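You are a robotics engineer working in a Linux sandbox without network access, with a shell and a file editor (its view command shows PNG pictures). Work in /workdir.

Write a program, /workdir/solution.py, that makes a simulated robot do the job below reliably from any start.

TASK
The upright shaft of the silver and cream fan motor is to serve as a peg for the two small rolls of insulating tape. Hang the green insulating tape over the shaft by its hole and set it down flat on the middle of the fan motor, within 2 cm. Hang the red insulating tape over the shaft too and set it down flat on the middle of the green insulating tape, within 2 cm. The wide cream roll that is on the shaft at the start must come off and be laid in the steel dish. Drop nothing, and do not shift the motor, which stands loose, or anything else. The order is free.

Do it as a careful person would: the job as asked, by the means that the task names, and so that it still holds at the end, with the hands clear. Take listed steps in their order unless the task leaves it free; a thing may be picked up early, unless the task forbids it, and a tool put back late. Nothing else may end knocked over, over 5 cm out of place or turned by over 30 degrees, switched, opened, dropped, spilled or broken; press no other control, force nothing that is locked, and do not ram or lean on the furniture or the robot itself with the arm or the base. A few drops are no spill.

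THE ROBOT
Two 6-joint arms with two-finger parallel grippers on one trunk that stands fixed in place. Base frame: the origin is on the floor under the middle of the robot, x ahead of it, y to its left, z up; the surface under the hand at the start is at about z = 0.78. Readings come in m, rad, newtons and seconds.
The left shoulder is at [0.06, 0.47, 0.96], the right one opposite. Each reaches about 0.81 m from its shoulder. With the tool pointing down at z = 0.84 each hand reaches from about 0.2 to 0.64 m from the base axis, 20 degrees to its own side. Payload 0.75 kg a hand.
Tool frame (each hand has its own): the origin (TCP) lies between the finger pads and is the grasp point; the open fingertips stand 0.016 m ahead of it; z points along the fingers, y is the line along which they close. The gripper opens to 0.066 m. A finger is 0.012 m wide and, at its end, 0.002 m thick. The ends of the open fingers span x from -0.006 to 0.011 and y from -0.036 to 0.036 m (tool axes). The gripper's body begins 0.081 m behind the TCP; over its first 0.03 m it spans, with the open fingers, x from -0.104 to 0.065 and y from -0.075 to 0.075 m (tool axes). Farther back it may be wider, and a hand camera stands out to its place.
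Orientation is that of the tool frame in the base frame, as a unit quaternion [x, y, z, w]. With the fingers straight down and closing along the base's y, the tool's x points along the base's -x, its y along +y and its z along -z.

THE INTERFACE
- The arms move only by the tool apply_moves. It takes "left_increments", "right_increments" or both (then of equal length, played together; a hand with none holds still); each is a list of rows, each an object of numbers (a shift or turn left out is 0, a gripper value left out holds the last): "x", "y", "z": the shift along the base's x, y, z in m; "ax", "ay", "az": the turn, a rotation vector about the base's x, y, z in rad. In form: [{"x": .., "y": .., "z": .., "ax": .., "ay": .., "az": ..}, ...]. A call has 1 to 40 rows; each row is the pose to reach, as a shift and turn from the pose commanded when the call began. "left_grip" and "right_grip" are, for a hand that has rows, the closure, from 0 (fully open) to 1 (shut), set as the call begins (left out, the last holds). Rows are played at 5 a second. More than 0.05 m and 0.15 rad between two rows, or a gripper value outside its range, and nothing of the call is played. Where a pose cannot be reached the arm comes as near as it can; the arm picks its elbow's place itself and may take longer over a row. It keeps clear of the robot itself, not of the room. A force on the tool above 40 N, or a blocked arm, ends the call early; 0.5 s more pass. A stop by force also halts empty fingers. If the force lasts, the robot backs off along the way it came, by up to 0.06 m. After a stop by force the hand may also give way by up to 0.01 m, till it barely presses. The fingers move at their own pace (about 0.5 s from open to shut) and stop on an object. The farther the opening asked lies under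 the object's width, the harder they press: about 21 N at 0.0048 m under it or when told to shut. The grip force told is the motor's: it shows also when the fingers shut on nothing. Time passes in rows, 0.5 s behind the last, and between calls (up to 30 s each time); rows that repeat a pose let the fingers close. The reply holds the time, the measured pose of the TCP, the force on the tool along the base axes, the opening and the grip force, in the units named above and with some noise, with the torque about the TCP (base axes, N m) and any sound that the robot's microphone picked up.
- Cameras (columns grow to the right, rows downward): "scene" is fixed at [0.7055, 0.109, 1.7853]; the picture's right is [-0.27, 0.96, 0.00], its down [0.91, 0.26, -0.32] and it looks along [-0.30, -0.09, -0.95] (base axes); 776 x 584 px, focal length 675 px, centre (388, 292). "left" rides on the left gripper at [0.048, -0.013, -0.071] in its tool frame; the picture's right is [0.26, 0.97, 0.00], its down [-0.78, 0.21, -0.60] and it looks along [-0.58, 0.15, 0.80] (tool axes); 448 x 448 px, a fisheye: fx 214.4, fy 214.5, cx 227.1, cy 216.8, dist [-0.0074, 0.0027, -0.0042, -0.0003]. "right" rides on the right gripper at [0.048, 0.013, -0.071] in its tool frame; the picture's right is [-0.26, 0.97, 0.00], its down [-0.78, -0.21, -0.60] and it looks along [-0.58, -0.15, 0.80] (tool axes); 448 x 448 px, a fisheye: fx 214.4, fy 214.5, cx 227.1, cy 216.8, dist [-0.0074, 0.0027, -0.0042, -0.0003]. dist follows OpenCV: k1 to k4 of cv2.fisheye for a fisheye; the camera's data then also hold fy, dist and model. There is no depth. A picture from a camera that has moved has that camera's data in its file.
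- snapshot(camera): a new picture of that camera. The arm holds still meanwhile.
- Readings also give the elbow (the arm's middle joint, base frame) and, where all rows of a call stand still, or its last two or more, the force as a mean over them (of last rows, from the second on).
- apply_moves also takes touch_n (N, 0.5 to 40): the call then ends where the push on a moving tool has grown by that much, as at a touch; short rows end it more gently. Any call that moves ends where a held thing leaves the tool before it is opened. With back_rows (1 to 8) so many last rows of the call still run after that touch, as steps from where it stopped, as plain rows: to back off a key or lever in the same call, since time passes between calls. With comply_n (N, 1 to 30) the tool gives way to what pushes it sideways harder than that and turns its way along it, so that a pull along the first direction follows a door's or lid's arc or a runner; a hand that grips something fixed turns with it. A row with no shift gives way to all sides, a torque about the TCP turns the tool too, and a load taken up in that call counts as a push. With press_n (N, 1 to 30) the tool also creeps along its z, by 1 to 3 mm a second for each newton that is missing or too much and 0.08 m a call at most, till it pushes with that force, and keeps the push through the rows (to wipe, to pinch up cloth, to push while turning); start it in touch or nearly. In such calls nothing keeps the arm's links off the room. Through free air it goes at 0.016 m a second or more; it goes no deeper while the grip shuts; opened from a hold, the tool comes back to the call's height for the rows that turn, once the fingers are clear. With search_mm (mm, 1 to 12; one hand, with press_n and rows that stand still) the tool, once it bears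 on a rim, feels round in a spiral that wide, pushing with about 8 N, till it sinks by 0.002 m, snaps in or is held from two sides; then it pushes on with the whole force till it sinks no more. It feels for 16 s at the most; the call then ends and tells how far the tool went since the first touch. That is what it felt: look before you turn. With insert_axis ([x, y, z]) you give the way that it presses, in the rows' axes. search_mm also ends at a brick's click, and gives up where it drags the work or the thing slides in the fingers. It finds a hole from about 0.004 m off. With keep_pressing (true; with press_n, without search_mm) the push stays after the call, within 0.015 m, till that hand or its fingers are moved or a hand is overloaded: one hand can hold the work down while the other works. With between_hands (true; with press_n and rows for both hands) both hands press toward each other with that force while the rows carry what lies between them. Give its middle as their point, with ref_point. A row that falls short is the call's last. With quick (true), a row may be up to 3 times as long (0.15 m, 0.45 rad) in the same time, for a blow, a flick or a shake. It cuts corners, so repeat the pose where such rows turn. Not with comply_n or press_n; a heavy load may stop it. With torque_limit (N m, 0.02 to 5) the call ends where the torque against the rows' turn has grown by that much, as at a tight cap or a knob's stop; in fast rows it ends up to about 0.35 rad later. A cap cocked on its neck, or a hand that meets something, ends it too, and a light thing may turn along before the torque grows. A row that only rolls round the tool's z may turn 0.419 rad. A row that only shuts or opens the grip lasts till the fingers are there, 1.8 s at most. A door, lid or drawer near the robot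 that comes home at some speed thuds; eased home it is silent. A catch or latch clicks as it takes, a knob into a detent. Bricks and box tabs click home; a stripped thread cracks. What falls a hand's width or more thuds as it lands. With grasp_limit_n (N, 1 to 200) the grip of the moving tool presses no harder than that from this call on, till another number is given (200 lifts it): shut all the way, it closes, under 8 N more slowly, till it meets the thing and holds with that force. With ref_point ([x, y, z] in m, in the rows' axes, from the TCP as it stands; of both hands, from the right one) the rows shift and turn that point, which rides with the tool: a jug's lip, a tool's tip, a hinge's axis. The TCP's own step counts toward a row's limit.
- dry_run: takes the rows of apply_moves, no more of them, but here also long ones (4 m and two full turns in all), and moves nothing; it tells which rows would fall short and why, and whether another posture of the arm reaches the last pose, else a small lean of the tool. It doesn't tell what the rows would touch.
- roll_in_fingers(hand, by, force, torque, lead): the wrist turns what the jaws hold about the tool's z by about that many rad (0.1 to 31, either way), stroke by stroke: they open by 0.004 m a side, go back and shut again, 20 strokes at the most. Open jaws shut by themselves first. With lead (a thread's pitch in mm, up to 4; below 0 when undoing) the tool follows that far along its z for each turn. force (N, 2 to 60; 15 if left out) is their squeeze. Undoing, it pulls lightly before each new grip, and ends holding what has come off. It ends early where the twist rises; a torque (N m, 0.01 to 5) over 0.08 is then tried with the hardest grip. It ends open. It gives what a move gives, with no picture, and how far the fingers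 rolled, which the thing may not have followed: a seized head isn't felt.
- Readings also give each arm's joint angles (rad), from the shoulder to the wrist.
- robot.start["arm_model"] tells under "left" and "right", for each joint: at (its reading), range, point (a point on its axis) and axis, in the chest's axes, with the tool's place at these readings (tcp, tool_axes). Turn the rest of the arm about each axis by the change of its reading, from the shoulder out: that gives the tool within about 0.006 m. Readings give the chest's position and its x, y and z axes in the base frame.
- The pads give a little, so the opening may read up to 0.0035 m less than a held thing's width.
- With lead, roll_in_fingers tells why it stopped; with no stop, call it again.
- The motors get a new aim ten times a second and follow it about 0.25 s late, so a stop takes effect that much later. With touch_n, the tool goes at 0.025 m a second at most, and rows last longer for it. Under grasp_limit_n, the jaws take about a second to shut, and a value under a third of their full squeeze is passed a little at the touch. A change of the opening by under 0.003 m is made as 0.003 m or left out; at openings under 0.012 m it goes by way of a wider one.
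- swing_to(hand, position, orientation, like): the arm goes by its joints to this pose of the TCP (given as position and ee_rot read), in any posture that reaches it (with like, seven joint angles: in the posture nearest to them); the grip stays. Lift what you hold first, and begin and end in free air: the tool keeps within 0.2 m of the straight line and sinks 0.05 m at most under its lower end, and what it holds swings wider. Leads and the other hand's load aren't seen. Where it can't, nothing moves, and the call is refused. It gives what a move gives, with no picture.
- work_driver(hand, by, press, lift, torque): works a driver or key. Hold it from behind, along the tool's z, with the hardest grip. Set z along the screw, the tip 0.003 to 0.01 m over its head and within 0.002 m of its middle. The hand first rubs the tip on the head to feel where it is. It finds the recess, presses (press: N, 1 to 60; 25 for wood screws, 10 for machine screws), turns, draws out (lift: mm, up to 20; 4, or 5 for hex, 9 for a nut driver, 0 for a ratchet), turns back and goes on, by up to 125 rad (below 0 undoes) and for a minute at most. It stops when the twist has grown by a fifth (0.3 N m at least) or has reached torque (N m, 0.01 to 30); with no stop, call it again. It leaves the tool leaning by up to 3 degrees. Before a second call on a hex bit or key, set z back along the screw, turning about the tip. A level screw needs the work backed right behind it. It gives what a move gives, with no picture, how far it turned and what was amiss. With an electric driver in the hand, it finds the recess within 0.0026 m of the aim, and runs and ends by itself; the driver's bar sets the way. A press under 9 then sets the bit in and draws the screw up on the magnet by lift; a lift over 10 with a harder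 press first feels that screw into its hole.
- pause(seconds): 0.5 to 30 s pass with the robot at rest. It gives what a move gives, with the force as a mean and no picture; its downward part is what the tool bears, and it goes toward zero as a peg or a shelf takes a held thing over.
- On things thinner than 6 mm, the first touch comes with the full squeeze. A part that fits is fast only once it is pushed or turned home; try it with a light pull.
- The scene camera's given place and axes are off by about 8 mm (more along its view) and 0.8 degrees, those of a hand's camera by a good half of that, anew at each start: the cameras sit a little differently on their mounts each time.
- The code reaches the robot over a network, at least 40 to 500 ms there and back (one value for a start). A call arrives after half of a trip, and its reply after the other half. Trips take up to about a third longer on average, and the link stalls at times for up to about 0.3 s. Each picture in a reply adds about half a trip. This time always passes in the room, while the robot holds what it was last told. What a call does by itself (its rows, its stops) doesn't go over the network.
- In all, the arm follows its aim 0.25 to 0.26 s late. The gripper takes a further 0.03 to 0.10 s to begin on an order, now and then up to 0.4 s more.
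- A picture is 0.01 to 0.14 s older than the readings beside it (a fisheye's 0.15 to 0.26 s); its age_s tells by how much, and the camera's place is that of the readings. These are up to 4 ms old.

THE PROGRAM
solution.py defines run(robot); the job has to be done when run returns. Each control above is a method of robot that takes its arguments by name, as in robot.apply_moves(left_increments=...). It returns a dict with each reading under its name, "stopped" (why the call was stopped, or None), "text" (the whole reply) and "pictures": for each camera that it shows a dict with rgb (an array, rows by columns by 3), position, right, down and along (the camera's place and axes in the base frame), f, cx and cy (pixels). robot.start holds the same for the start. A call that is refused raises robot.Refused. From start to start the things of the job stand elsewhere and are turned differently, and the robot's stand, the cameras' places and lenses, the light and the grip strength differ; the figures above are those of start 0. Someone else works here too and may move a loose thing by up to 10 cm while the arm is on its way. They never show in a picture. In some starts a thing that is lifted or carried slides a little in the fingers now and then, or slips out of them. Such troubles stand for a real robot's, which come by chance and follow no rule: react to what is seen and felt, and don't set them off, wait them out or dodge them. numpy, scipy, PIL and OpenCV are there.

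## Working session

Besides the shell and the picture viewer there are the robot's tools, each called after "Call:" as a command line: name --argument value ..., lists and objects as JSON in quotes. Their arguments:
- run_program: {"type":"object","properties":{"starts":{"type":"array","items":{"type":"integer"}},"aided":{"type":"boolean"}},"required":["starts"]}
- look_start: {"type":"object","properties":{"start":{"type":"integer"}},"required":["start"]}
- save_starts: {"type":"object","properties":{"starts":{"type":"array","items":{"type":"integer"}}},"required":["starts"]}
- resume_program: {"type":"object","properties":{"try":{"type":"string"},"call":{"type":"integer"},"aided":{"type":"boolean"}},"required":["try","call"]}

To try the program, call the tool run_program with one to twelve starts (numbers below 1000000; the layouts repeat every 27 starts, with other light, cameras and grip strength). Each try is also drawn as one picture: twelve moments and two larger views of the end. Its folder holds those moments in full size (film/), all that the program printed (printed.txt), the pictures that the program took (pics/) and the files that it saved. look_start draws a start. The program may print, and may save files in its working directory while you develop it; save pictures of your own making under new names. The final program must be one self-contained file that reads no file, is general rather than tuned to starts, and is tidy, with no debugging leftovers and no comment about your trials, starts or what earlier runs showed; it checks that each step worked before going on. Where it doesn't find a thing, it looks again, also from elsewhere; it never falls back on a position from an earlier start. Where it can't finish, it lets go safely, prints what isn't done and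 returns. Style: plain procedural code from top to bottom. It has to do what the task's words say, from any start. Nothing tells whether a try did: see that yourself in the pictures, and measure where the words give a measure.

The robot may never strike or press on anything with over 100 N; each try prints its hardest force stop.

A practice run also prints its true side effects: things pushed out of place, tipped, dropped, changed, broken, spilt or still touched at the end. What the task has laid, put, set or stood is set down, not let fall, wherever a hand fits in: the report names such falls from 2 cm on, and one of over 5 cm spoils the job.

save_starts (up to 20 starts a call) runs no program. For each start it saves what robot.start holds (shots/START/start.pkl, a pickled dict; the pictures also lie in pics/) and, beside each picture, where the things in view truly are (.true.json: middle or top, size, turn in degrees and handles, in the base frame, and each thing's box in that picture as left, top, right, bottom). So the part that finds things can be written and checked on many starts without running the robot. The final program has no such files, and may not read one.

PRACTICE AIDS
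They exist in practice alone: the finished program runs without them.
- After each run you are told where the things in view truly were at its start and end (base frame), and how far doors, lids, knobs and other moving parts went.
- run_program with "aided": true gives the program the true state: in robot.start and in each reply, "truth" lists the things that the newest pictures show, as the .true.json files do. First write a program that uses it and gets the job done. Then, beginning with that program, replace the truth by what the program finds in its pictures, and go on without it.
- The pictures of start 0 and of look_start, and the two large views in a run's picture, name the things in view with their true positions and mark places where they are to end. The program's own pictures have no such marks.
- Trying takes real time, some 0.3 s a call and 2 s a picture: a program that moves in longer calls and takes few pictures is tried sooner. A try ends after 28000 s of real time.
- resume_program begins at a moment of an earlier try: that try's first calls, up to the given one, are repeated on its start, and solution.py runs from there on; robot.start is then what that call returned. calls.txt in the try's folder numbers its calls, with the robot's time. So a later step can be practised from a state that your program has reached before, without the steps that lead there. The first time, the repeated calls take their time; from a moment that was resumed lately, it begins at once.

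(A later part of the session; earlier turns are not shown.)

```bash
cd /workdir; cat runs/018_start34/printed.txt; cat dev/wrap.py; cut -c1-170 runs/018_start34/log.txt | sed -n 1,200p
```

```text
Starting the step afresh, because the arm was stopped in row 4 (left hand): the held thing left the tool; the commanded pose is now the measured one.
Starting the step afresh, because the arm was stopped in row 5 (left hand): the held thing left the tool; the commanded pose is now the measured one.
Starting the step afresh, because the cream roll is not seen in the fingers.
Starting the step afresh, because the cream roll is no longer where it was.
Starting the step afresh, because the arm was stopped in row 4 (right hand): the held thing left the tool; the commanded pose is now the measured one.
Starting the step afresh, because the arm was stopped in row 1 (right hand): the held thing left the tool; the commanded pose is now the measured one.
Done: the cream roll lies in the dish, the green tape on the motor and the red tape on the green one.


# ---- development logging
import pickle as _pk, traceback as _tb, time as _time
_log = open("log.txt", "w"); _rec = []; _st = {"t": 0, "pic": -1, "n": 0, "calls": 0}
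np.set_printoptions(precision=1, suppress=True, linewidth=220)
def _say(*a): print("%4d %6.1f" % (_st["calls"], _st["t"]), *a, file=_log, flush=True)
def _fs(f): return "none" if not f else "m%.2f at %s tilt %s sd %s" % (f["match"], f["at"] * 1000, np.degrees(f["axes"][:2, 2]), f["spread"][:5] * [1e3, 1e3, 1e3, 57, 57])
def _store(view, shape, f, others, args):
    v = {k: (x if k not in ("image", "blurred") else None) for k, x in view.items()}
    _rec.append(dict(n=_st["n"], pic=_st["pic"], view=v, name=shape.get("name", "fingers"), fit=f, others=list(others), args=args)); _st["n"] += 1
_find, _move, _learn, _set_gap, _mount, _run, _follow = find, move, learn_offsets, set_gap, find_camera_mount, run, follow
def find(view, shape, at, axes=LEVEL, others=(), *a, **k):
    f = _find(view, shape, at, axes, others, *a, **k)
    _say("  #%d find" % _st["n"], shape["name"], _fs(f), "d", "" if not f else (f["at"] - at) * 1000, "tool", "" if not f or "tool" not in view else (f["at"] - view["tool"][0]) @ view["tool"][1] * 1000)
    _store(view, shape, f, others, (at, axes, a, k)); return f
def follow(arm, path, *a, **k):
    _st["follows"] = _st.get("follows", 0) + 1; q0 = arm["q"]
    try: return _follow(arm, path, *a, **k)
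    finally: _jl.append((arm["name"], q0, np.array(path), arm["command"], arm["q"]))
_jl = []
def move(arm, goal, *a, **k):
    _st["follows"] = 0
    try: return _move(arm, goal, *a, **k)
    finally:
        m = goal_miss(arm, goal, arm["q"])
        _say("move", arm["name"][0], goal["at"] * 1000, "miss", m[:3] * 1000, np.degrees(m[3:5] * 5), "n", _st["follows"], "q", np.round(arm["q"], 2).tolist())
def learn_offsets(arm, thing, z):
    r = _learn(arm, thing, z); _say("     offsets", np.degrees(arm["offsets"]), "->", r["at"] * 1000, np.degrees(r["axes"][:2, 2])); return r
def set_gap(arm, gap, *a, **k):
    r = _set_gap(arm, gap, *a, **k); _say("gap", round(gap, 4), "->", arm["gap"]); return r
def find_camera_mount(arm):
    r = _mount(arm); _say("mount", r, (arm["mount"][0] - arm["told_mount"][0]) * 1000, np.degrees(turn_of(arm["mount"][1] @ arm["told_mount"][1].T))); return r
_seen = set()
def _changed(truth):
    new = [(o["name"][:7], tuple(o["centre"]), o.get("tilt")) for o in truth if "centre" in o and any(w in o["name"] for w in ("tape", "ceiling", "parts dish"))]
    out = [n for n in new if n not in _seen]; _seen.update(new); return out
_choose = choose_grip
def choose_grip(*a, **k):
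    t0 = _time.process_time(); r = _choose(*a, **k); _say("GRIP", r[0]["name"], {k: r[1][k] for k in ("lean", "swing", "side")}, "cpu %.1f" % (_time.process_time() - t0)); return r
_print = print
def print(*a, **k):
    if "file" in k: return _print(*a, **k)
    _say("PRINT", *a); _print(*a, **k)
class _Robot:
    def __init__(s, r): s.r = r; s.start = r.start; s.Refused = r.Refused
    def __getattr__(s, name):
        def call(**k):
            r = getattr(s.r, name)(**k); _st["calls"] += 1; _st["t"] = r.get("t", _st["t"])
            if name == "snapshot":
                _st["pic"] += 1
                c = _changed(r.get("truth") or [])
                if c: _say("  truth", c)
            if r.get("stopped"): _say("STOPPED", r["stopped"])
            if r.get("sound") or "sound" in r.get("text", ""): _say("SOUND", [l for l in r["text"].split("\n") if "sound" in l])
            return r
        return call
def run(robot):
    t0 = _time.process_time()
    try: _run(_Robot(robot))
    except Exception: _say(_tb.format_exc()); print("EXC", _tb.format_exc()[-200:])
    finally: _say("cpu", _time.process_time() - t0); _pk.dump((_rec, _jl), open("rec.pkl", "wb"))
   2    2.7   truth [('masking', (0.45, 0.1, 0.864), 0), ('insulat', (0.347, -0.116, 0.789), 0), ('ceiling', (0.45, 0.1, 0.821), 0), ('insulat', (0.497, -0.082, 0.789), 0
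   2    2.7 mount True [-4.   5.2 12.4] [ 0.1 -0.1 -0.2]
   4    5.9 mount True [-3.7 -1.6  3.7] [0.1 0.1 0.1]
   5    5.9   #0 find red tape m0.82 at [502.2 -62.1 746.3] tilt [ 0.5 -0.3] sd [0.7 0.3 5.3 0.9 1. ] d [ 52.2 -62.1 -83.7] tool 
   5    5.9   #1 find green tape m1.00 at [350.9 -97.7 757.3] tilt [-0. -0.] sd [0.4 0.4 5.  1.1 1.1] d [-99.1 -97.7 -72.7] tool 
   5    5.9   #2 find cream roll m0.88 at [451.5 116.7 836.5] tilt [0.3 0.5] sd [0.4 0.7 2.9 0.8 0.9] d [  1.5 116.7   6.5] tool 
   5    5.9   #3 find fan motor m0.86 at [452.8 119.3 828.4] tilt [-0.2 -0.2] sd [0.3 0.8 3.7 0.7 0.4] d [  2.8 119.3 -23.6] tool 
   5    5.9   #4 find steel dish m0.77 at [626.6 422.1 786.7] tilt [-0.4 -0.4] sd [1.3 2.5 4.1 0.7 0.6] d [176.6 422.1   4.7] tool 
   5    5.9 GRIP left {'lean': 36, 'swing': 0, 'side': 1} cpu 0.1
   6   16.0 move l [ 450.2  113.4 1020. ] miss [-4.5 -2.7 -0.6] [0.9 0.7] n 1 q [0.64, -0.06, 1.88, 0.05, 0.7, -0.05]
   7   17.6 gap 0.036 -> 0.0361
   8   18.8 move l [450.2 113.4 992. ] miss [-2.3 -1.8 -1.8] [0.1 0. ] n 1 q [0.65, -0.04, 1.95, 0.01, 0.6, -0.01]
   9   18.8   #5 find cream roll m0.85 at [449.9 103.6 846.2] tilt [1.9 0.6] sd [0.3 0.4 0.5 0.4 0.4] d [-0.3 -9.8 -5.8] tool [ 21.6 -54.2 171.9]
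   9   18.8      offsets [ 0.  -0.3 -0.3 -1.2 -0.6 -0.7] -> [457.  104.4 852.1] [0.1 0. ]
  10   18.8   #6 find red tape m0.66 at [507.5 -80.1 777. ] tilt [ 0.4 -2.3] sd [1.5 3.4 2.3 0.9 1. ] d [  9.5 -16.9  -3. ] tool [ -58.2 -169.1  322.4]
  10   18.8   #7 find green tape m0.81 at [ 355.8 -114.7  778.1] tilt [0.5 0.3] sd [0.5 3.8 2.4 0.8 1. ] d [  4.5 -17.   -1.9] tool [  16.8 -290.6  260.4]
  10   18.8   #8 find fan motor m0.89 at [457.6 103.4 852.6] tilt [ 0.7 -0.9] sd [0.4 0.5 0.6 0.8 0.6] d [  6.8 -10.7   0.6] tool [ 20.2 -54.6 171.9]
  11   21.5 move l [457.  104.4 937.1] miss [-0.  -0.6  0.5] [-0.1 -0.2] n 1 q [0.66, 0.21, 1.83, 0.01, 0.49, 0.02]
  12   21.5   #9 find cream roll m0.89 at [456.7 102.3 853.6] tilt [ 0.2 -0.1] sd [0.2 0.2 0.2 0.2 0.2] d [-0.2 -2.1  1.5] tool [ 27.3 -50.8  93.7]
  12   21.5      offsets [ 0.1  0.3 -0.7 -1.2 -0.9 -0.8] -> [458.3  99.8 852.1] [ 0.1 -0. ]
  14   24.4 move l [458.3  99.8 897.1] miss [-0.3  0.2 -0.4] [ 0.  -0.1] n 2 q [0.66, 0.33, 1.8, 0.02, 0.41, 0.01]
  15   24.4   #10 find cream roll m0.95 at [457.5  99.6 851.8] tilt [ 0.3 -0.2] sd [0.2 0.1 0.1 0.1 0.2] d [-0.8 -0.2 -0.2] tool [ 21.  -50.1  49.5]
  15   24.4      offsets [ 0.2  0.5 -1.  -1.2 -1.  -0.9] -> [458.7  98.  852.1] [ 0.1 -0.1]
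  16   26.2 move l [458.7  98.  872.1] miss [ 0.2  1.3 -0.1] [-0.1 -0.3] n 1 q [0.66, 0.39, 1.8, 0.02, 0.36, 0.01]
  17   26.2   #11 find cream roll m0.88 at [458.5  97.8 851.8] tilt [ 0.1 -0.1] sd [0.1 0.1 0.1 0.1 0.1] d [-0.3 -0.2 -0.2] tool [ 10.  -51.1  27.1]
  17   26.2      offsets [ 0.2  0.6 -1.2 -1.2 -1.1 -0.9] -> [459.   97.1 852. ] [ 0.  -0.1]
  18   28.1 gap 0 -> 0.018
  19   28.1   truth [('masking', (0.449, 0.106, 0.864), 4)]
  19   28.1   #12 find cream roll m0.84 at [458.4 102.8 852. ] tilt [-0.4  3.5] sd [0.2 0.1 0.1 0.2 0.4] d [-0.8  5.3  0.1] tool [ 13.2 -47.4  24.7]
  19   28.1   #13 find cream roll none d  tool 
  19   28.1   #14 find cream roll m0.84 at [458.4 102.7 852. ] tilt [-0.5  3.5] sd [0.2 0.1 0.1 0.2 0.4] d [-2.6  6.8 -0.9] tool [ 13.2 -47.4  24.7]
  19   28.1   #15 find cream roll none d  tool 
  19   28.1   #16 find cream roll none d  tool 
  19   28.1   #17 find cream roll none d  tool 
  19   28.1   #18 find cream roll none d  tool 
  19   28.1   #19 find cream roll none d  tool 
  19   28.1   #20 find cream roll none d  tool 
  20   31.8 STOPPED stopped in row 4 (left hand): the held thing left the tool; the commanded pose is now the measured one
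  20   31.8 move l [458.4 102.7 892. ] miss [-1.7 -0.4 -0.5] [-0.2  0. ] n 1 q [0.66, 0.34, 1.7, 0.01, 0.54, -0.06]
  20   31.8 PRINT Starting the step afresh, because the arm was stopped in row 4 (left hand): the held thing left the tool; the commanded pose is now the measured one.
  21   33.8 move l [ 486.   138.3 1000. ] miss [ 2.  -1.5 10.5] [-0.9  0.8] n 1 q [0.66, 0.24, 1.52, 0.01, 0.8, -0.07]
  23   35.7   truth [('masking', (0.467, 0.111, 0.863), 10)]
  23   35.7   #21 find red tape m0.82 at [502.2 -62.1 746.1] tilt [ 0.5 -0.3] sd [0.7 0.3 5.3 0.9 1. ] d [ 52.2 -62.1 -83.9] tool 
  23   35.7   #22 find green tape m1.00 at [350.9 -97.7 757.4] tilt [-0. -0.] sd [0.4 0.4 5.  1.1 1.1] d [-99.1 -97.7 -72.6] tool 
  23   35.7   #23 find cream roll m0.77 at [470.2 130.3 829.1] tilt [0.7 0.5] sd [0.6 0.9 3.6 0.9 1. ] d [ 20.2 130.3  -0.9] tool 
  23   35.7   #24 find fan motor m0.76 at [453.1 120.2 823. ] tilt [-0.  -0.1] sd [0.3 0.9 4.6 0.8 0.5] d [  3.1 120.2 -29. ] tool 
  23   35.7   #25 find steel dish m0.78 at [626.7 422.1 786.5] tilt [-0.4 -0.4] sd [1.3 2.5 4.1 0.7 0.6] d [176.7 422.1   4.5] tool 
  23   35.7 GRIP left {'lean': 36, 'swing': 0, 'side': 1} cpu 0.1
  24   45.5 move l [ 467.8  125.  1020. ] miss [-5.2  2.4 -5.9] [ 0.7 -0.2] n 1 q [0.6, -0.06, 1.9, 0.04, 0.72, -0.01]
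  25   48.3 gap 0.036 -> 0.0361
  26   49.5 move l [467.8 125.  992. ] miss [-0.2 -1.9  0.2] [-0.1 -0.3] n 1 q [0.61, -0.03, 1.94, 0.02, 0.63, 0.0]
  27   49.5   #26 find cream roll m0.87 at [475.9 110.1 852.1] tilt [7.7 5.5] sd [0.4 0.4 0.5 1.  0.7] d [  8.1 -15.    0.1] tool [ 13.  -56.  173.5]
  27   49.5      offsets [-0.4  1.1 -1.2 -7.3 -4.4 -4.4] -> [503.6 126.3 853.6] [1.2 0.3]
  28   49.5   #27 find red tape m0.65 at [526.9 -49.  776.2] tilt [ 0.6 -1. ] sd [1.7 4.3 3.  1.3 1.2] d [28.9 14.2 -3.8] tool [ -52.  -185.9  300.5]
  28   49.5   #28 find fan motor m0.75 at [488.7 113.9 849.2] tilt [-5.9 -4.7] sd [0.5 0.7 1.1 0.7 0.5] d [38.   0.  -2.8] tool [ 16.7 -75.4 172.4]
  30   53.2 move l [503.6 126.3 938.6] miss [-1.5  0.8 -3.7] [0.5 0.1] n 2 q [0.58, 0.25, 1.77, 0.13, 0.59, 0.08]
  31   53.2   #29 find cream roll m0.90 at [496.9 125.7 846.5] tilt [1.3 0.2] sd [0.2 0.2 0.2 0.2 0.2] d [-6.7 -0.6 -7.1] tool [ 32.8 -52.8  95. ]
  31   53.2      offsets [-0.5  0.3 -0.7 -7.9 -5.  -4.8] -> [499.1 128.1 851.9] [0.1 0.1]
  35   58.1 move l [499.1 128.1 896.9] miss [-0.5  0.4 -1.9] [ 0.4 -0. ] n 4 q [0.58, 0.37, 1.74, 0.15, 0.51, 0.08]
  36   58.1   #30 find cream roll m0.87 at [491.9 124.1 850.1] tilt [0.4 0.2] sd [0.2 0.2 0.1 0.2 0.2] d [-7.1 -4.  -1.8] tool [ 22.9 -56.2  48.2]
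  36   58.1      offsets [-0.7 -0.1 -0.5 -8.  -5.1 -5. ] -> [492.5 126.  851.9] [0.1 0.1]
  41   63.3 move l [492.5 126.  896.9] miss [-1.  -0.6 -0.2] [ 0. -0.] n 5 q [0.6, 0.36, 1.75, 0.14, 0.5, 0.08]
  42   63.3   #31 find cream roll m0.83 at [492.3 124.4 853.1] tilt [0.2 0.3] sd [0.2 0.2 0.1 0.2 0.2] d [-0.2 -1.6  1.2] tool [ 18.9 -49.7  49.1]
  42   63.3      offsets [-0.7 -0.  -0.5 -8.  -5.2 -5.2] -> [492.8 125.3 852.2] [0.2 0.1]
  44   66.0 move l [492.8 125.3 872.2] miss [-0.6  0.9  0.5] [0.1 0.1] n 2 q [0.6, 0.42, 1.76, 0.14, 0.44, 0.09]
  45   66.0   truth [('masking', (0.467, 0.112, 0.863), 10)]
  45   66.0   #32 find cream roll m0.80 at [488.7 122.7 852.6] tilt [0.2 0.5] sd [0.2 0.1 0.1 0.2 0.2] d [-4.1 -2.6  0.3] tool [ 11.2 -53.5  26.3]
  45   66.0      offsets [-0.9  0.  -0.5 -8.  -5.1 -5.8] -> [489.5 124.3 852. ] [0.2 0.2]
  48   69.3 move l [489.5 124.3 872. ] miss [-1.2 -0.1 -1.3] [-0.1 -0.1] n 3 q [0.61, 0.42, 1.77, 0.14, 0.43, 0.1]
  49   69.3   #33 find cream roll m0.87 at [489.5 123.4 852.7] tilt [-0.   0.7] sd [0.2 0.1 0.1 0.2 0.1] d [ 0.  -1.   0.7] tool [  7.9 -49.2  25.8]
  49   69.3      offsets [-1.2 -0.1 -0.3 -7.9 -5.  -6.2] -> [489.8 126.4 852. ] [0.  0.4]
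  50   71.2 gap 0 -> 0.0174
  51   71.2   truth [('masking', (0.461, 0.117, 0.864), 10)]
  51   71.2   #34 find cream roll m0.72 at [468.6 112.6 851.3] tilt [6. 8.] sd [0.2 0.1 0.1 0.6 0.8] d [-4.6  5.1  0.5] tool [ 12.9 -46.8  21.7]
  51   71.2   #35 find cream roll none d  tool 
  51   71.2   #36 find cream roll m0.59 at [469.4 112.2 851.7] tilt [2.5 9.3] sd [0.3 0.2 0.3 0.4 1. ] d [-5.7  5.6 -0. ] tool [ 12.  -46.9  21.9]
  51   71.2   #37 find cream roll none d  tool 
  51   71.2   #38 find cream roll none d  tool 
  51   71.2   #39 find cream roll none d  tool 
  51   71.2   #40 find cream roll none d  tool 
  51   71.2   #41 find cream roll none d  tool 
  51   71.2   #42 find cream roll none d  tool 
  52   74.7 STOPPED stopped in row 5 (left hand): the held thing left the tool; the commanded pose is now the measured one
  52   74.7 move l [468.6 112.6 891.3] miss [-0.9  2.  -0.9] [ 0.3 -0.5] n 1 q [0.61, 0.37, 1.66, 0.11, 0.58, -0.2]
  52   74.7 PRINT Starting the step afresh, because the arm was stopped in row 5 (left hand): the held thing left the tool; the commanded pose is now the measured one.
  53   76.7 move l [ 499.1  148.5 1000. ] miss [2.7 1.6 7.5] [-0.7 -0. ] n 1 q [0.61, 0.27, 1.47, 0.07, 0.85, -0.16]
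  55   78.6   truth [('masking', (0.459, 0.116, 0.863), 9)]
  55   78.6   #43 find red tape m0.82 at [502.2 -62.  746. ] tilt [ 0.5 -0.3] sd [0.7 0.3 5.3 0.9 1. ] d [ 52.2 -62.  -84. ] tool 
  55   78.6   #44 find green tape m1.00 at [350.9 -97.7 757.7] tilt [-0. -0.] sd [0.4 0.4 5.  1.1 1.1] d [-99.1 -97.7 -72.3] tool 
  55   78.6   #45 find cream roll m0.83 at [461.9 135.6 829.1] tilt [0.5 0.7] sd [0.5 0.9 3.4 0.9 0.9] d [ 11.9 135.6  -0.9] tool 
  55   78.6   #46 find fan motor m0.87 at [452.9 119.7 826.3] tilt [-0.1 -0.3] sd [0.3 0.8 4.  0.8 0.4] d [  2.9 119.7 -25.7] tool 
  55   78.6   #47 find steel dish m0.76 at [626.7 422.3 786.2] tilt [-0.4 -0.5] sd [1.3 2.5 4.2 0.7 0.6] d [176.7 422.3   4.2] tool 
  55   78.6 GRIP left {'lean': 36, 'swing': 0, 'side': 1} cpu 0.1
  56   87.6 move l [ 459.8  130.3 1020. ] miss [ 3.9  9.3 -7.4] [-0.  -1.4] n 1 q [0.61, -0.09, 1.93, -0.04, 0.71, 0.07]
  57   90.0 gap 0.036 -> 0.0361
  58   91.2 move l [459.8 130.3 992. ] miss [-0.5 -2.6  4.7] [0.3 0.6] n 1 q [0.61, -0.06, 1.97, 0.03, 0.63, 0.02]
  59   91.2   #48 find cream roll m0.86 at [468.9 114.6 852.4] tilt [4.2 7.8] sd [0.4 0.5 0.5 0.6 1. ] d [  9.1 -15.7   0.4] tool [ 14.7 -52.9 177.6]
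  59   91.2      offsets [ 0.4 -0.1 -1.6 -7.2 -0.2 -4.7] -> [479.1 137.2 853.3] [-0.1  1.1]
  60   91.2   #49 find red tape m0.58 at [502.9 -35.5 774.3] tilt [ 1.1 -2.3] sd [1.6 4.  3.  1.3 1.2] d [ 5.  27.7 -5.7] tool [ -53.2 -178.9  304.6]
  60   91.2   #50 find fan motor none d  tool 
  61   94.0 move l [479.1 137.2 938.3] miss [-2.6 -1.6 -2.2] [-0.1  0.1] n 1 q [0.58, 0.19, 1.89, 0.13, 0.46, 0.07]
  62   94.0   #51 find cream roll m0.89 at [471.3 128.4 850.2] tilt [0.4 1.3] sd [0.2 0.2 0.2 0.2 0.2] d [-7.9 -8.8 -3.1] tool [ 29.4 -58.1  94.2]
  62   94.0      offsets [ 0.2 -0.8 -1.4 -8.   0.6 -5.4] -> [469.9 134.3 851.9] [0.  0.2]
  64   96.8 move l [469.9 134.3 896.9] miss [-0.5  1.  -1.5] [-0.  -0.1] n 2 q [0.59, 0.31, 1.87, 0.15, 0.35, 0.08]
  65   96.8   #52 find cream roll m0.79 at [465.2 127.1 852.1] tilt [0.4 0.4] sd [0.2 0.2 0.1 0.2 0.2] d [-4.7 -7.1  0.2] tool [ 18.9 -58.2  49.1]
  65   96.8      offsets [ 0.4 -0.8 -1.5 -8.   0.6 -6. ] -> [464.4 125.9 852. ] [0.1 0.2]
  66   98.1 move l [464.4 125.9 897. ] miss [-0.2  1.1 -0.2] [-0.  -0.1] n 1 q [0.6, 0.31, 1.87, 0.14, 0.36, 0.1]
  67   98.1   #53 find cream roll m0.83 at [466.2 124.7 854.4] tilt [-0.   0.3] sd [0.2 0.2 0.1 0.2 0.2] d [ 1.8 -1.2  2.4] tool [ 17.6 -49.6  49.5]
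  67   98.1      offsets [ 0.4 -0.6 -1.5 -8.1  0.6 -6.1] -> [465.7 125.1 852.5] [0.1 0.1]
  68   99.3 move l [465.7 125.1 897.5] miss [ 0.4 -0.   1.5] [-0.1 -0.2] n 1 q [0.61, 0.31, 1.85, 0.14, 0.37, 0.1]
  69   99.3   #54 find cream roll m0.80 at [466.2 127.  851.8] tilt [0.1 0. ] sd [0.2 0.2 0.1 0.2 0.2] d [ 0.5  1.9 -0.6] tool [ 23.  -47.7  51.2]
  69   99.3      offsets [ 0.4 -0.6 -1.5 -8.1  0.6 -6.2] -> [466.2 126.7 852. ] [0.1 0. ]
  72  103.4 move l [466.2 126.7 872. ] miss [ 1.3 -0.   1.1] [-0.1  0.1] n 3 q [0.6, 0.37, 1.86, 0.14, 0.3, 0.11]
  73  103.4   truth [('masking', (0.459, 0.118, 0.864), 10)]
  73  103.4   #55 find cream roll m0.76 at [462.  123.3 851.9] tilt [-0.5  1.8] sd [0.3 0.2 0.1 0.2 0.2] d [-4.2 -3.4 -0.1] tool [ 12.7 -54.7  26.3]
  73  103.4      offsets [-0.  -1.5 -0.3 -7.9  0.8 -7.2] -> [458.4 130.9 851.4] [-0.3  1.1]
  80  110.7 move l [458.4 130.9 871.4] miss [ 0.1  1.9 -1.6] [-0.  -0.4] n 7 q [0.61, 0.37, 1.89, 0.12, 0.28, 0.14]
  81  110.7   truth [('masking', (0.455, 0.119, 0.863), 9)]
  81  110.7   #56 find cream roll m0.80 at [455.1 131.2 851.4] tilt [-1.2  1.1] sd [0.2 0.2 0.1 0.2 0.2] d [-3.4  0.3  0. ] tool [ 10.8 -52.3  24.2]
  81  110.7      offsets [-0.8 -2.2  0.6 -7.8  1.2 -7.5] -> [454.6 139.4 851.3] [-0.8  0.7]
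  84  114.0 move l [454.6 139.4 871.3] miss [ 0.5  1.3 -0.7] [-0.2 -0.3] n 3 q [0.61, 0.36, 1.9, 0.15, 0.26, 0.11]
  85  114.0   #57 find cream roll m0.79 at [454.1 138.4 851.2] tilt [-0.9  0.9] sd [0.2 0.2 0.1 0.2 0.2] d [-0.5 -1.  -0. ] tool [  9.8 -51.5  26.6]
  85  114.0      offsets [-1.1 -2.5  1.  -7.9  1.6 -7.5] -> [453.6 142.7 851.3] [-0.7  0.6]
  86  115.9 gap 0 -> 0.0167
  87  115.9   truth [('masking', (0.453, 0.126, 0.868), 16)]
  87  115.9   #58 find cream roll none d  tool 
  87  115.9   #59 find cream roll none d  tool 
  87  115.9   #60 find cream roll none d  tool 
  87  115.9   #61 find cream roll none d  tool 
  87  115.9   #62 find cream roll none d  tool 
  87  115.9   #63 find cream roll none d  tool 
  87  115.9   #64 find cream roll none d  tool 
  87  115.9   #65 find cream roll none d  tool 
  87  115.9   #66 find cream roll none d  tool 
  87  115.9 PRINT Starting the step afresh, because the cream roll is not seen in the fingers.
  88  118.6 move l [462.6 112.4 861.9] miss [2.4 1.  2.3] [-0.1  0.2] n 1 q [0.62, 0.37, 1.83, 0.03, 0.34, -0.0]
  89  120.7 gap 0.024 -> 0.0238
  90  122.1 move l [485.5 161.3 898.3] miss [ 0.5  0.8 -2.7] [-0.2 -1. ] n 1 q [0.62, 0.32, 1.82, 0.01, 0.41, 0.01]
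  91  123.9 move l [470.  174.  935.6] miss [ 1.2 -1.6  0.7] [-0.4  0.4] n 1 q [0.63, 0.2, 1.85, 0.01, 0.49, 0.01]
  92  125.5 move l [ 471.2  172.5 1000. ] miss [-3.2  0.9 -2.4] [0.7 0.1] n 1 q [0.62, 0.12, 1.74, 0.03, 0.69, -0.01]
  94  127.1   truth [('masking', (0.456, 0.123, 0.866), 13)]
  94  127.1   #67 find red tape m0.82 at [502.2 -62.1 746.3] tilt [ 0.5 -0.3] sd [0.7 0.3 5.3 0.9 1. ] d [ 52.2 -62.1 -83.7] tool 
  94  127.1   #68 find green tape m1.00 at [350.9 -97.7 757.5] tilt [-0. -0.] sd [0.4 0.4 5.  1.1 1.1] d [-99.1 -97.7 -72.5] tool 
  94  127.1   #69 find cream roll m0.63 at [458.4 143.1 829.7] tilt [-0.   0.3] sd [0.5 1.  3.5 1.1 1. ] d [  8.4 143.1  -0.3] tool 
  94  127.1   #70 find fan motor m0.81 at [452.8 119.4 829.5] tilt [-0.1  0.1] sd [0.4 0.7 4.2 0.9 0.4] d [  2.8 119.4 -22.5] tool 
  94  127.1   #71 find steel dish m0.77 at [626.5 422.  786.8] tilt [-0.4 -0.4] sd [1.3 2.5 4.2 0.7 0.6] d [176.5 422.    4.8] tool 
  94  127.1 GRIP left {'lean': 36, 'swing': 0, 'side': 1} cpu 0.1
  95  136.6 move l [ 456.3  137.7 1020. ] miss [-4.9 -4.7  1.6] [0.5 0.7] n 1 q [0.6, -0.11, 1.94, 0.05, 0.71, -0.02]
  96  138.8 gap 0.036 -> 0.0356
  97  140.0 move l [456.3 137.7 992. ] miss [-1.6 -0.6  0.9] [0.3 0.1] n 1 q [0.6, -0.09, 2.01, 0.03, 0.62, 0.01]
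  98  140.0   #72 find cream roll m0.88 at [466.1 121.3 855.3] tilt [ 2.5 12.8] sd [0.4 0.4 0.5 0.5 1.6] d [  9.7 -16.4   3.3] tool [  8.  -55.3 173.9]
  98  140.0      offsets [ 0.9 -0.8 -1.9 -8.3  2.6 -5.7] -> [465.6 151.4 853.9] [-0.7  3.9]
  99  140.0   #73 find red tape m0.52 at [479.2  -5.2 776.8] tilt [ 0.9 -0.7] sd [1.9 4.8 3.7 1.6 1.4] d [-18.7  57.9  -3.2] tool [ -54.5 -174.5  285.9]
  99  140.0   #74 find fan motor none d  tool 
 100  142.6 move l [465.6 151.4 938.9] miss [ 0.7  0.1 -0.8] [ 0.1 -0.2] n 1 q [0.55, 0.15, 1.96, 0.15, 0.41, 0.09]
 101  142.6   #75 find cream roll m0.90 at [455.8 137.9 851. ] tilt [0.2 4.2] sd [0.2 0.3 0.2 0.3 0.3] d [ -9.8 -13.5  -2.8] tool [ 30.6 -66.8  94.8]
 101  142.6      offsets [  1.   -2.2  -2.  -10.9   5.7  -7.8] -> [448.  152.6 852.2] [-0.1  0.3]
 103  144.8 move l [448.  152.6 937.2] miss [-1.5 -1.2  0.2] [-0.1  0. ] n 2 q [0.57, 0.13, 2.03, 0.2, 0.33, 0.13]
 104  144.8   #76 find cream roll m0.91 at [445.2 144.8 852.3] tilt [0.  0.8] sd [0.2 0.2 0.2 0.2 0.2] d [-2.8 -7.8  0. ] tool [ 26.1 -55.4  95.7]
 104  144.8      offsets [  0.9  -2.3  -2.1 -11.1   6.1  -8.1] -> [444.8 146.9 851.9] [0.  0.3]
 105  146.6 move l [444.8 146.9 896.9] miss [-1.  -0.8 -0.1] [-0.  -0.1] n 1 q [0.59, 0.26, 2.0, 0.19, 0.22, 0.14]
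 106  146.6   #77 find cream roll m0.80 at [442.6 135.3 854.5] tilt [0.4 0.8] sd [0.2 0.2 0.1 0.2 0.2] d [ -2.2 -11.5   2.6] tool [ 14.9 -58.6  50.5]
 106  146.6      offsets [  1.2  -1.7  -2.5 -11.    6.2  -9.2] -> [442.1 133.2 852.2] [0.2 0.3]
 107  147.9 move l [442.1 133.2 897.2] miss [-0.1  0.9 -1.1] [-0.2 -0.4] n 1 q [0.61, 0.27, 1.98, 0.15, 0.23, 0.2]
 108  147.9   #78 find cream roll m0.86 at [445.6 133.1 855. ] tilt [-0.1  0.2] sd [0.2 0.2 0.1 0.2 0.2] d [ 3.5 -0.1  2.8] tool [ 15.8 -47.7  48.9]
 108  147.9      offsets [  1.2  -1.3  -2.7 -11.    6.2  -9.3] -> [445.4 132.4 852.4] [0.1 0. ]
 113  153.2 move l [445.4 132.4 897.4] miss [ 0.9  0.6 -1.2] [-0.1 -0.4] n 5 q [0.6, 0.27, 1.97, 0.16, 0.24, 0.2]
 114  153.2   #79 find cream roll m0.84 at [446.5 134.1 852.8] tilt [0. 0.] sd [0.2 0.2 0.1 0.2 0.2] d [1.1 1.7 0.4] tool [ 20.5 -48.1  48.6]
 114  153.2      offsets [  1.3  -1.2  -2.8 -11.    6.2  -9.3] -> [446.4 133.7 852.2] [ 0.1 -0. ]
 121  161.0 move l [446.4 133.7 872.2] miss [ 1.3 -1.1  1.1] [-0.5  0.1] n 7 q [0.6, 0.33, 1.97, 0.17, 0.16, 0.18]
 122  161.0   truth [('masking', (0.455, 0.124, 0.866), 14)]
 122  161.0   #80 find cream roll m0.82 at [442.1 128.1 850.2] tilt [0.7 0.4] sd [0.2 0.2 0.1 0.2 0.2] d [-4.4 -5.6 -2. ] tool [ 13.4 -55.8  27.8]
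 122  161.0      offsets [  1.3  -1.6  -2.5 -10.7   6.1 -10.2] -> [440.9 128.4 851.8] [0.3 0.3]
 128  167.3 move l [440.9 128.4 871.8] miss [-0.1  0.1  1.9] [-0.2 -0.1] n 6 q [0.61, 0.33, 1.97, 0.18, 0.17, 0.18]
 129  167.3   truth [('masking', (0.449, 0.121, 0.863), 10)]
 129  167.3   #81 find cream roll none d  tool 
 129  167.3 PRINT Starting the step afresh, because the cream roll is no longer where it was.
 130  170.3 move l [ 474.   169.2 1000. ] miss [-2.   4.2 -8. ] [ 0.6 -0.9] n 1 q [0.61, 0.11, 1.79, 0.05, 0.59, 0.31]
 132  171.9   truth [('masking', (0.448, 0.121, 0.863), 10)]
 132  171.9   #82 find red tape m0.82 at [502.2 -62.1 746.3] tilt [ 0.5 -0.3] sd [0.7 0.3 5.3 0.9 1. ] d [ 52.2 -62.1 -83.7] tool 
 132  171.9   #83 find green tape m1.00 at [350.9 -97.7 757.6] tilt [-0. -0.] sd [0.4 0.4 5.  1.1 1.1] d [-99.1 -97.7 -72.4] tool 
 132  171.9   #84 find cream roll m0.77 at [450.3 139.2 831.1] tilt [-0.1  1.2] sd [0.5 0.9 3.4 1.  0.9] d [  0.3 139.2   1.1] tool 
 132  171.9   #85 find fan motor m0.90 at [453.1 120.1 823.8] tilt [ 0.1 -0.2] sd [0.4 0.8 4.6 0.9 0.4] d [  3.1 120.1 -28.2] tool 
 132  171.9   #86 find steel dish m0.80 at [626.6 421.9 786.7] tilt [-0.4 -0.3] sd [1.3 2.5 4.2 0.7 0.6] d [176.6 421.9   4.7] tool 
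 132  171.9 GRIP left {'lean': 36, 'swing': 0, 'side': 1} cpu 0.2
 133  183.8 move l [ 448.6  134.2 1020. ] miss [-0.2  0.9 -1.3] [ 0.1 -0.2] n 1 q [0.61, -0.12, 1.96, 0.02, 0.71, 0.01]
 134  185.2 gap 0.036 -> 0.0356
 135  186.4 move l [448.6 134.2 992. ] miss [-3.4 -0.4 -2.1] [0.2 0. ] n 1 q [0.62, -0.1, 2.03, 0.02, 0.61, 0.01]
 136  186.4   #87 find cream roll m0.84 at [459.6 118.2 852. ] tilt [-0.9  9.8] sd [0.4 0.5 0.5 0.5 1.2] d [ 11.  -16.1   0. ] tool [  5.8 -53.4 175.5]
 136  186.4      offsets [ 1.4 -1.7 -2.5 -5.4  6.3 -4.2] -> [439.2 143.3 853.1] [-0.8  2.9]
 137  186.4   #88 find red tape none d  tool 
 137  186.4   #89 find fan motor m0.67 at [440.5 121.8 851. ] tilt [-2.5 -4.2] sd [0.5 0.8 1.  0.7 0.7] d [-10.2   7.9  -1. ] tool [ -6.9 -68.8 183.8]
 139  190.2 move l [439.2 143.3 938.1] miss [ 0.8 -1.7 -2.4] [0.1 0.1] n 2 q [0.59, 0.13, 2.03, 0.1, 0.32, 0.08]
 140  190.2   #90 find cream roll m0.86 at [436.4 127.5 854.1] tilt [-0.1  3. ] sd [0.2 0.2 0.2 0.2 0.3] d [ -2.8 -15.8   1. ] tool [ 22.1 -62.4  94. ]
 140  190.2      offsets [ 1.6 -2.4 -2.6 -6.9  8.6 -5.7] -> [429.1 135.7 852.2] [-0.1  0.3]
 142  192.5 move l [429.1 135.7 937.2] miss [-0.6 -1.4  2.7] [-0.   0.3] n 2 q [0.61, 0.12, 2.05, 0.12, 0.28, 0.11]
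 143  192.5   #91 find cream roll m0.89 at [429.4 133.7 852.9] tilt [-0.2  0.6] sd [0.2 0.2 0.2 0.2 0.2] d [ 0.2 -2.   0.8] tool [ 28.8 -48.5  95.9]
 143  192.5      offsets [ 1.5 -2.5 -2.5 -7.1  8.9 -5.8] -> [428.9 135.9 852.1] [-0.   0.2]
 146  196.3 move l [428.9 135.9 897.1] miss [ 0.7 -0.8  1.3] [0.3 0.4] n 3 q [0.61, 0.25, 2.02, 0.15, 0.17, 0.08]
 147  196.3   #92 find cream roll m0.84 at [428.6 126.2 854.2] tilt [0.5 0.6] sd [0.2 0.2 0.1 0.2 0.2] d [-0.3 -9.7  2.2] tool [ 17.  -56.4  52. ]
```

```bash
cd /workdir; cat dev/p1_geometry.py dev/p3_arm.py
```

```text
"""Lay the cream roll in the steel dish, then stack the green and the red tape on the motor's shaft.

The scene camera tells roughly where things are. All fine work goes by the hand cameras: the outline
of each round thing is fitted in the picture, which gives its place relative to the fingers. The same
fits tell how far the arm's joints truly stand from their readings.
"""
from itertools import product

import cv2
import numpy as np
from scipy.spatial.transform import Rotation

UP = np.array([0.0, 0.0, 1.0])
LEVEL = np.eye(3)
TABLE_Z = 0.78
OPEN = 0.066


class Trouble(Exception):
    """A step did not work; the message says why."""


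class Unsteady(Trouble):
    """The held thing has to be set down and gripped anew."""


# ---------------------------------------------------------------- geometry

def unit(v):
    return v / np.maximum(np.linalg.norm(v, axis=-1, keepdims=True), 1e-12)


def turn(rotation_vector):
    return cv2.Rodrigues(np.asarray(rotation_vector, float))[0]


def turn_of(matrix):
    return Rotation.from_matrix(matrix).as_rotvec()


def turn_onto(a, b):
    """The smallest rotation that takes the unit vector a to b."""
    cross = np.cross(a, b)
    return turn(unit(cross) * np.arctan2(np.linalg.norm(cross), a @ b))


def degrees_between(a, b):
    return np.degrees(np.arccos(np.clip(a @ b, -1, 1)))


def flat(v):
    return v * [1.0, 1.0, 0.0]


def apart(a, b):
    """Distance as seen from above."""
    return np.linalg.norm(flat(a - b))


def jacobian(function, x):
    here = function(x)
    return here, np.stack([(function(x + 1e-6 * e) - here) / 1e-6 for e in np.eye(len(x))], 1)


# ---------------------------------------------------------------- the arms
# "q" are the joint angles as read. The true angles are q + offsets, and the offsets are learnt from pictures.
# A goal is a dict: the tool-frame "point" is to be "at" a place, the tool-frame direction "up" is to be
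# vertical, and the fingers are to head "swing" rad to the left of the arm's own plane.
JOINTS = [0, 1, 3, 4, 5, 6]
PAD = np.array([0.004, 0.0, 0.007])
ELBOW_LEAST = 0.5  # With the elbow straighter than this, the arm no longer follows a pose well.
LAG_RISING = np.array([0.002, -0.003, 0.004, 0.002, 0.003, 0.002])
LAG_FALLING = np.array([-0.002, -0.034, -0.012, -0.002, -0.008, -0.002])


def make_arm(robot, name):
    model, chest = robot.start["arm_model"][name], np.array(robot.start["chest position"])
    arm = dict(robot=robot, name=name, offsets=np.zeros(6), last_look=None, holds=None, parked=False,
               lag_rising=LAG_RISING.copy(), lag_falling=LAG_FALLING.copy(), command=None,
               zero=np.array(model["at"])[JOINTS], limits=np.array(model["range"])[JOINTS] + [0.1, -0.1],
               joint_axes=unit(np.array(model["axis"])[JOINTS]), joint_points=np.array(model["point"])[JOINTS] + chest,
               tcp=np.array(model["tcp"]) + chest, tool_axes=Rotation.from_matrix(np.array(model["tool_axes"]).T).as_matrix())
    arm["shoulder"] = arm["joint_points"][1]
    arm["wrist"] = (arm["joint_points"][4] - arm["tcp"]) @ arm["tool_axes"]
    camera = make_view(robot.start["pictures"][name])
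    arm["told_mount"] = (camera["eye"] - arm["tcp"]) @ arm["tool_axes"], arm["tool_axes"].T @ camera["axes"]
    arm["mount"] = arm["told_mount"]
    take_readings(arm, robot.start)
    return arm


def forward(arm, q):
    """The tool's place and axes at these joint angles."""
    axes, shift = LEVEL, np.zeros(3)
    for axis, point, angle in zip(arm["joint_axes"], arm["joint_points"], q - arm["zero"]):
        step = turn(axis * angle)
        shift, axes = shift + axes @ (point - step @ point), axes @ step
    return axes @ arm["tcp"] + shift, axes @ arm["tool_axes"]


def true_pose(arm, q=None):
    return forward(arm, (arm["q"] if q is None else q) + arm["offsets"])


def solve_joints(arm, miss, q, steps=12):
    for _ in range(steps):
        error, slope = jacobian(miss, q)
        step = np.linalg.solve(slope.T @ slope + 1e-6 * np.eye(6), -slope.T @ error)
        q = np.clip(q + step / max(1, np.abs(step).max() / 0.3), *arm["limits"].T)
        if np.abs(step).max() < 1e-4:
            break
    return q


def joints_at(arm, place, axes, near):
    """The joint angles close to near that put the tool, as read, at this pose."""
    def miss(q):
        p, r = forward(arm, q)
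        return np.r_[p - place, 0.2 * np.cross(axes.T, r.T).sum(0) / 2, 0.01 * (q - near)]
    return solve_joints(arm, miss, near)


def take_readings(arm, reply):
    name = arm["name"]
    arm["q"] = joints_at(arm, np.array(reply[name + "_position"]), Rotation.from_quat(reply[name + "_ee_rot"]).as_matrix(),
                         np.array(reply[name + "_joint angles"])[JOINTS])
    arm["gap"] = reply[name + "_finger_gap"]


def swing_of(arm, place, axes):
    plane, fingers = place + axes @ arm["wrist"] - arm["shoulder"], axes[:, 2]
    return np.arctan2(plane[0] * fingers[1] - plane[1] * fingers[0], plane[:2] @ fingers[:2])


def leaning(degrees):
    """The tool-frame direction that is vertical when the fingers lean forward by so much."""
    return np.array([-np.sin(np.radians(degrees)), 0.0, -np.cos(np.radians(degrees))])


def make_goal(at, up, point=PAD, swing=0.0):
    return dict(at=np.array(at, float), up=up, point=point, swing=swing)


def goal_miss(arm, goal, q):
    place, axes = true_pose(arm, q)
    return np.r_[place + axes @ goal["point"] - goal["at"], 0.2 * (axes @ goal["up"] - UP),
                 0.05 * (swing_of(arm, place, axes) - goal["swing"]), 0.004 * (q[3] + arm["offsets"][3])]


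def joints_for(arm, goal, near, steps=12):
    return solve_joints(arm, lambda q: goal_miss(arm, goal, q), near, steps)


def where_now(arm, goal):
    """The goal, with the same point, that the arm meets as it stands."""
    place, axes = true_pose(arm)
    return make_goal(place + axes @ goal["point"], UP @ axes, goal["point"], swing_of(arm, place, axes))


def joint_path(arm, start, goal, q, fractions):
    path = []
    for f in fractions:
        between = {key: start[key] + f * (goal[key] - start[key]) for key in goal}
        q = joints_for(arm, dict(between, up=unit(between["up"])), q)
        path.append(q)


def swing_to(arm, q):
    """Go by the joints; this also makes the commanded pose known."""
    place, axes = forward(arm, q)
    reply = arm["robot"].swing_to(hand=arm["name"], position=place.tolist(),
                                  orientation=Rotation.from_matrix(axes).as_quat().tolist(),
                                  like=np.insert(q, 2, 0).tolist())
    arm["command"] = q
    take_readings(arm, reply)


def play(arm, commands, **options):
    """Play a list of commanded joint angles as rows, split where the steps would be too long."""
    dense, last, arm["parked"] = [], arm["command"], False
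    for q in commands:
        (p0, r0), (p1, r1) = forward(arm, last), forward(arm, q)
        parts = 1 + int(max(np.linalg.norm(p1 - p0) / 0.045, np.linalg.norm(turn_of(r1 @ r0.T)) / 0.13,
                            np.abs(q - last).max() / 0.25))
        dense += [last + (q - last) * (k + 1) / parts for k in range(parts)]
        last = q
    for first in range(0, len(dense), 40):
        p0, r0 = forward(arm, arm["command"])
        poses = [forward(arm, q) for q in dense[first:first + 40]]
        rows = [dict(zip(("x", "y", "z", "ax", "ay", "az"), np.r_[p - p0, turn_of(r @ r0.T)].tolist())) for p, r in poses]
        reply = arm["robot"].apply_moves(**{arm["name"] + "_increments": rows}, **options)
        take_readings(arm, reply)
        if reply["stopped"]:
            arm["command"] = arm["q"]
            raise Trouble(f"the arm was {reply['stopped']}")
        arm["command"] = dense[first:first + 40][-1]


def load(q):
    """A factor on each joint's lag: the shoulder's grows as the arm reaches out."""
    return np.maximum(1 + q * [0, 0.69, 0, 0, 0, 0], 0.5)


def follow(arm, path):
    """Follow a joint path, leading each joint by the lag that its friction causes in that direction."""
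    began = last = arm["q"]
    lag = np.clip((arm["command"] - began) / load(began), -0.12, 0.12)
    commands, rose, fell = [], np.zeros(6, bool), np.zeros(6, bool)
    for q in path:
        rising, falling = q - last > 0.0008, q - last < -0.0008
        lag = np.where(rising, np.maximum(lag, arm["lag_rising"]), lag)
        lag = np.where(falling, np.minimum(lag, arm["lag_falling"]), lag)
        last = np.where(rising | falling, q, last)
        rose, fell = rose | rising, fell | falling
        commands.append(q + lag * load(q))
    play(arm, commands + commands[-1:])
    moved, lag = arm["q"] - began, (arm["command"] - arm["q"]) / load(arm["q"])
    only_rose, only_fell = rose & ~fell & (moved > 0.0015), fell & ~rose & (moved < -0.0015)
    arm["lag_rising"] = np.where(only_rose, np.minimum(lag - 0.001, LAG_RISING + 0.008), arm["lag_rising"])
    arm["lag_falling"] = np.where(only_fell, np.maximum(lag + 0.001, LAG_FALLING - 0.012), arm["lag_falling"])


def move(arm, goal, speed=0.12, within=None):
    """Take the goal's point along a straight line; with within, correct until it is that close."""
    start = where_now(arm, goal)
    seconds = max(np.linalg.norm(goal["at"] - start["at"]) / speed, degrees_between(goal["up"], start["up"]) / 25,
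                  abs(goal["swing"] - start["swing"]) / 0.5)
    steps = 1 + int(seconds / 0.2)
    path = joint_path(arm, start, goal, arm["q"], (1 - np.cos(np.pi * np.arange(1, steps + 1) / steps)) / 2)
    if np.linalg.norm(goal_miss(arm, goal, path[-1])[:6]) > 0.01 or path[-1][2] < min(ELBOW_LEAST, arm["q"][2]):
        raise Trouble(f"the {arm['name']} hand cannot reach {np.round(goal['at'], 3)}")
    follow(arm, path)
    for _ in range(6 if within else 0):
        miss = goal_miss(arm, goal, arm["q"]) - goal_miss(arm, goal, path[-1])
        if np.linalg.norm(miss[:6] * [1, 1, 0.7, 0.4, 0.4, 0.4]) < within:
            break
        follow(arm, [joints_for(arm, goal, arm["q"])])


def shift(arm, by, speed=0.08):
    """Move the hand by so much without turning it."""
    goal = where_now(arm, dict(point=PAD))
    move(arm, dict(goal, at=goal["at"] + by), speed)


def set_gap(arm, gap):
    play(arm, [arm["command"]] * 4, **{arm["name"] + "_grip": float(np.clip(1 - gap / OPEN, 0, 1))})


def heading(arm):
    """The level direction ahead of the fingers."""
    return unit(np.cross(true_pose(arm)[1][:, 1], UP))


def park_goal(arm):
    return make_goal(arm["shoulder"] + [0.36, 0.03 * np.sign(arm["shoulder"][1]), 0.16], leaning(75))


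def lookout_goal(arm, outward):
    """High over the bench, that fraction of the way from its middle to the arm's side."""
    return make_goal([0.38, outward * arm["shoulder"][1], 1.06], leaning(10))


# ---------------------------------------------------------------- looking with a hand

def look(arm):
    """A new picture of the hand's camera, placed where that camera truly is."""
    view = make_view(arm["robot"].snapshot(camera=arm["name"])["pictures"][arm["name"]])
    axes = view["axes"] @ arm["told_mount"][1].T
    arm["q"] = joints_at(arm, view["eye"] - axes @ arm["told_mount"][0], axes, arm["q"])
    return place_view(arm, view)


def place_view(arm, view):
    place, axes = true_pose(arm)
    return dict(view, eye=place + axes @ arm["mount"][0], axes=axes @ arm["mount"][1], tool=(place, axes), gap=arm["gap"])


def find_camera_mount(arm):
    """Fit the open fingers' outline, to learn where the camera sits on the hand."""
    parts = []
    for side in ([1, 1, 1], [1, -1, 1]):
        for a, b, outward, count in FINGER_EDGES:
            points = (np.linspace(a, b, count) + [0, arm["gap"] / 2, 0]) * side
            parts.append((points, 0 * points + unit(points[-1] - points[0]), 0 * points + np.multiply(outward, side),
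                          np.full(count, -BRIGHT)))
    fingers = dict(edges=tuple(map(np.concatenate, zip(*parts))))
    picture = arm["robot"].snapshot(camera=arm["name"])["pictures"][arm["name"]]
    view = make_view(dict(picture, rgb=np.maximum(picture["rgb"], arm["robot"].start["pictures"][arm["name"]]["rgb"])))
    view["eye"], view["axes"] = eye, axes = arm["told_mount"]
    shifts = grid(*[np.arange(-0.012, 0.0121, 0.001)] * 3)
    guess = shifts[rough_scores(view, fingers, np.zeros(3), LEVEL, shifts, ()).argmax()]
    fit = fit_shape(view, fingers, guess, np.zeros(3), LEVEL, (0.005,) * 3 + (0.005,) * 3, ())
    if not fit or fit["match"] < 0.6:
        return False
    arm["mount"] = (eye - fit["at"]) @ fit["axes"], fit["axes"].T @ axes
    return True


def in_tool(arm, thing):
    place, axes = true_pose(arm)
    return dict(thing, at=(thing["at"] - place) @ axes, axes=axes.T @ thing["axes"])


def in_room(arm, thing):
    place, axes = true_pose(arm)
    return dict(thing, at=place + axes @ thing["at"], axes=axes @ thing["axes"])


def learn_offsets(arm, thing, z):
    """A thing known to stand upright at height z corrects the joint offsets. Returns it in the corrected frame."""
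    local = in_tool(arm, thing)
    if arm["last_look"] is not None:
        arm["offset_doubt"] += np.eye(6) * (0.002 + 0.015 * min(1, np.linalg.norm(arm["q"] - arm["last_look"]))) ** 2
    arm["last_look"] = arm["q"]

    def miss(offsets):
        place, axes = forward(arm, arm["q"] + offsets)
        return np.r_[(axes @ local["axes"][:, 2])[:2], (place + axes @ local["at"])[2] - z]
    error, slope = jacobian(miss, arm["offsets"])
    noise = np.diag(np.square(np.r_[thing["spread"][3:5] + 0.003, thing["spread"][2] + 0.0007]))
    gain = arm["offset_doubt"] @ slope.T @ np.linalg.inv(slope @ arm["offset_doubt"] @ slope.T + noise)
    arm["offsets"] = arm["offsets"] - gain @ error
    arm["offset_doubt"] = (np.eye(6) - gain @ slope) @ arm["offset_doubt"]
    return in_room(arm, local)
```

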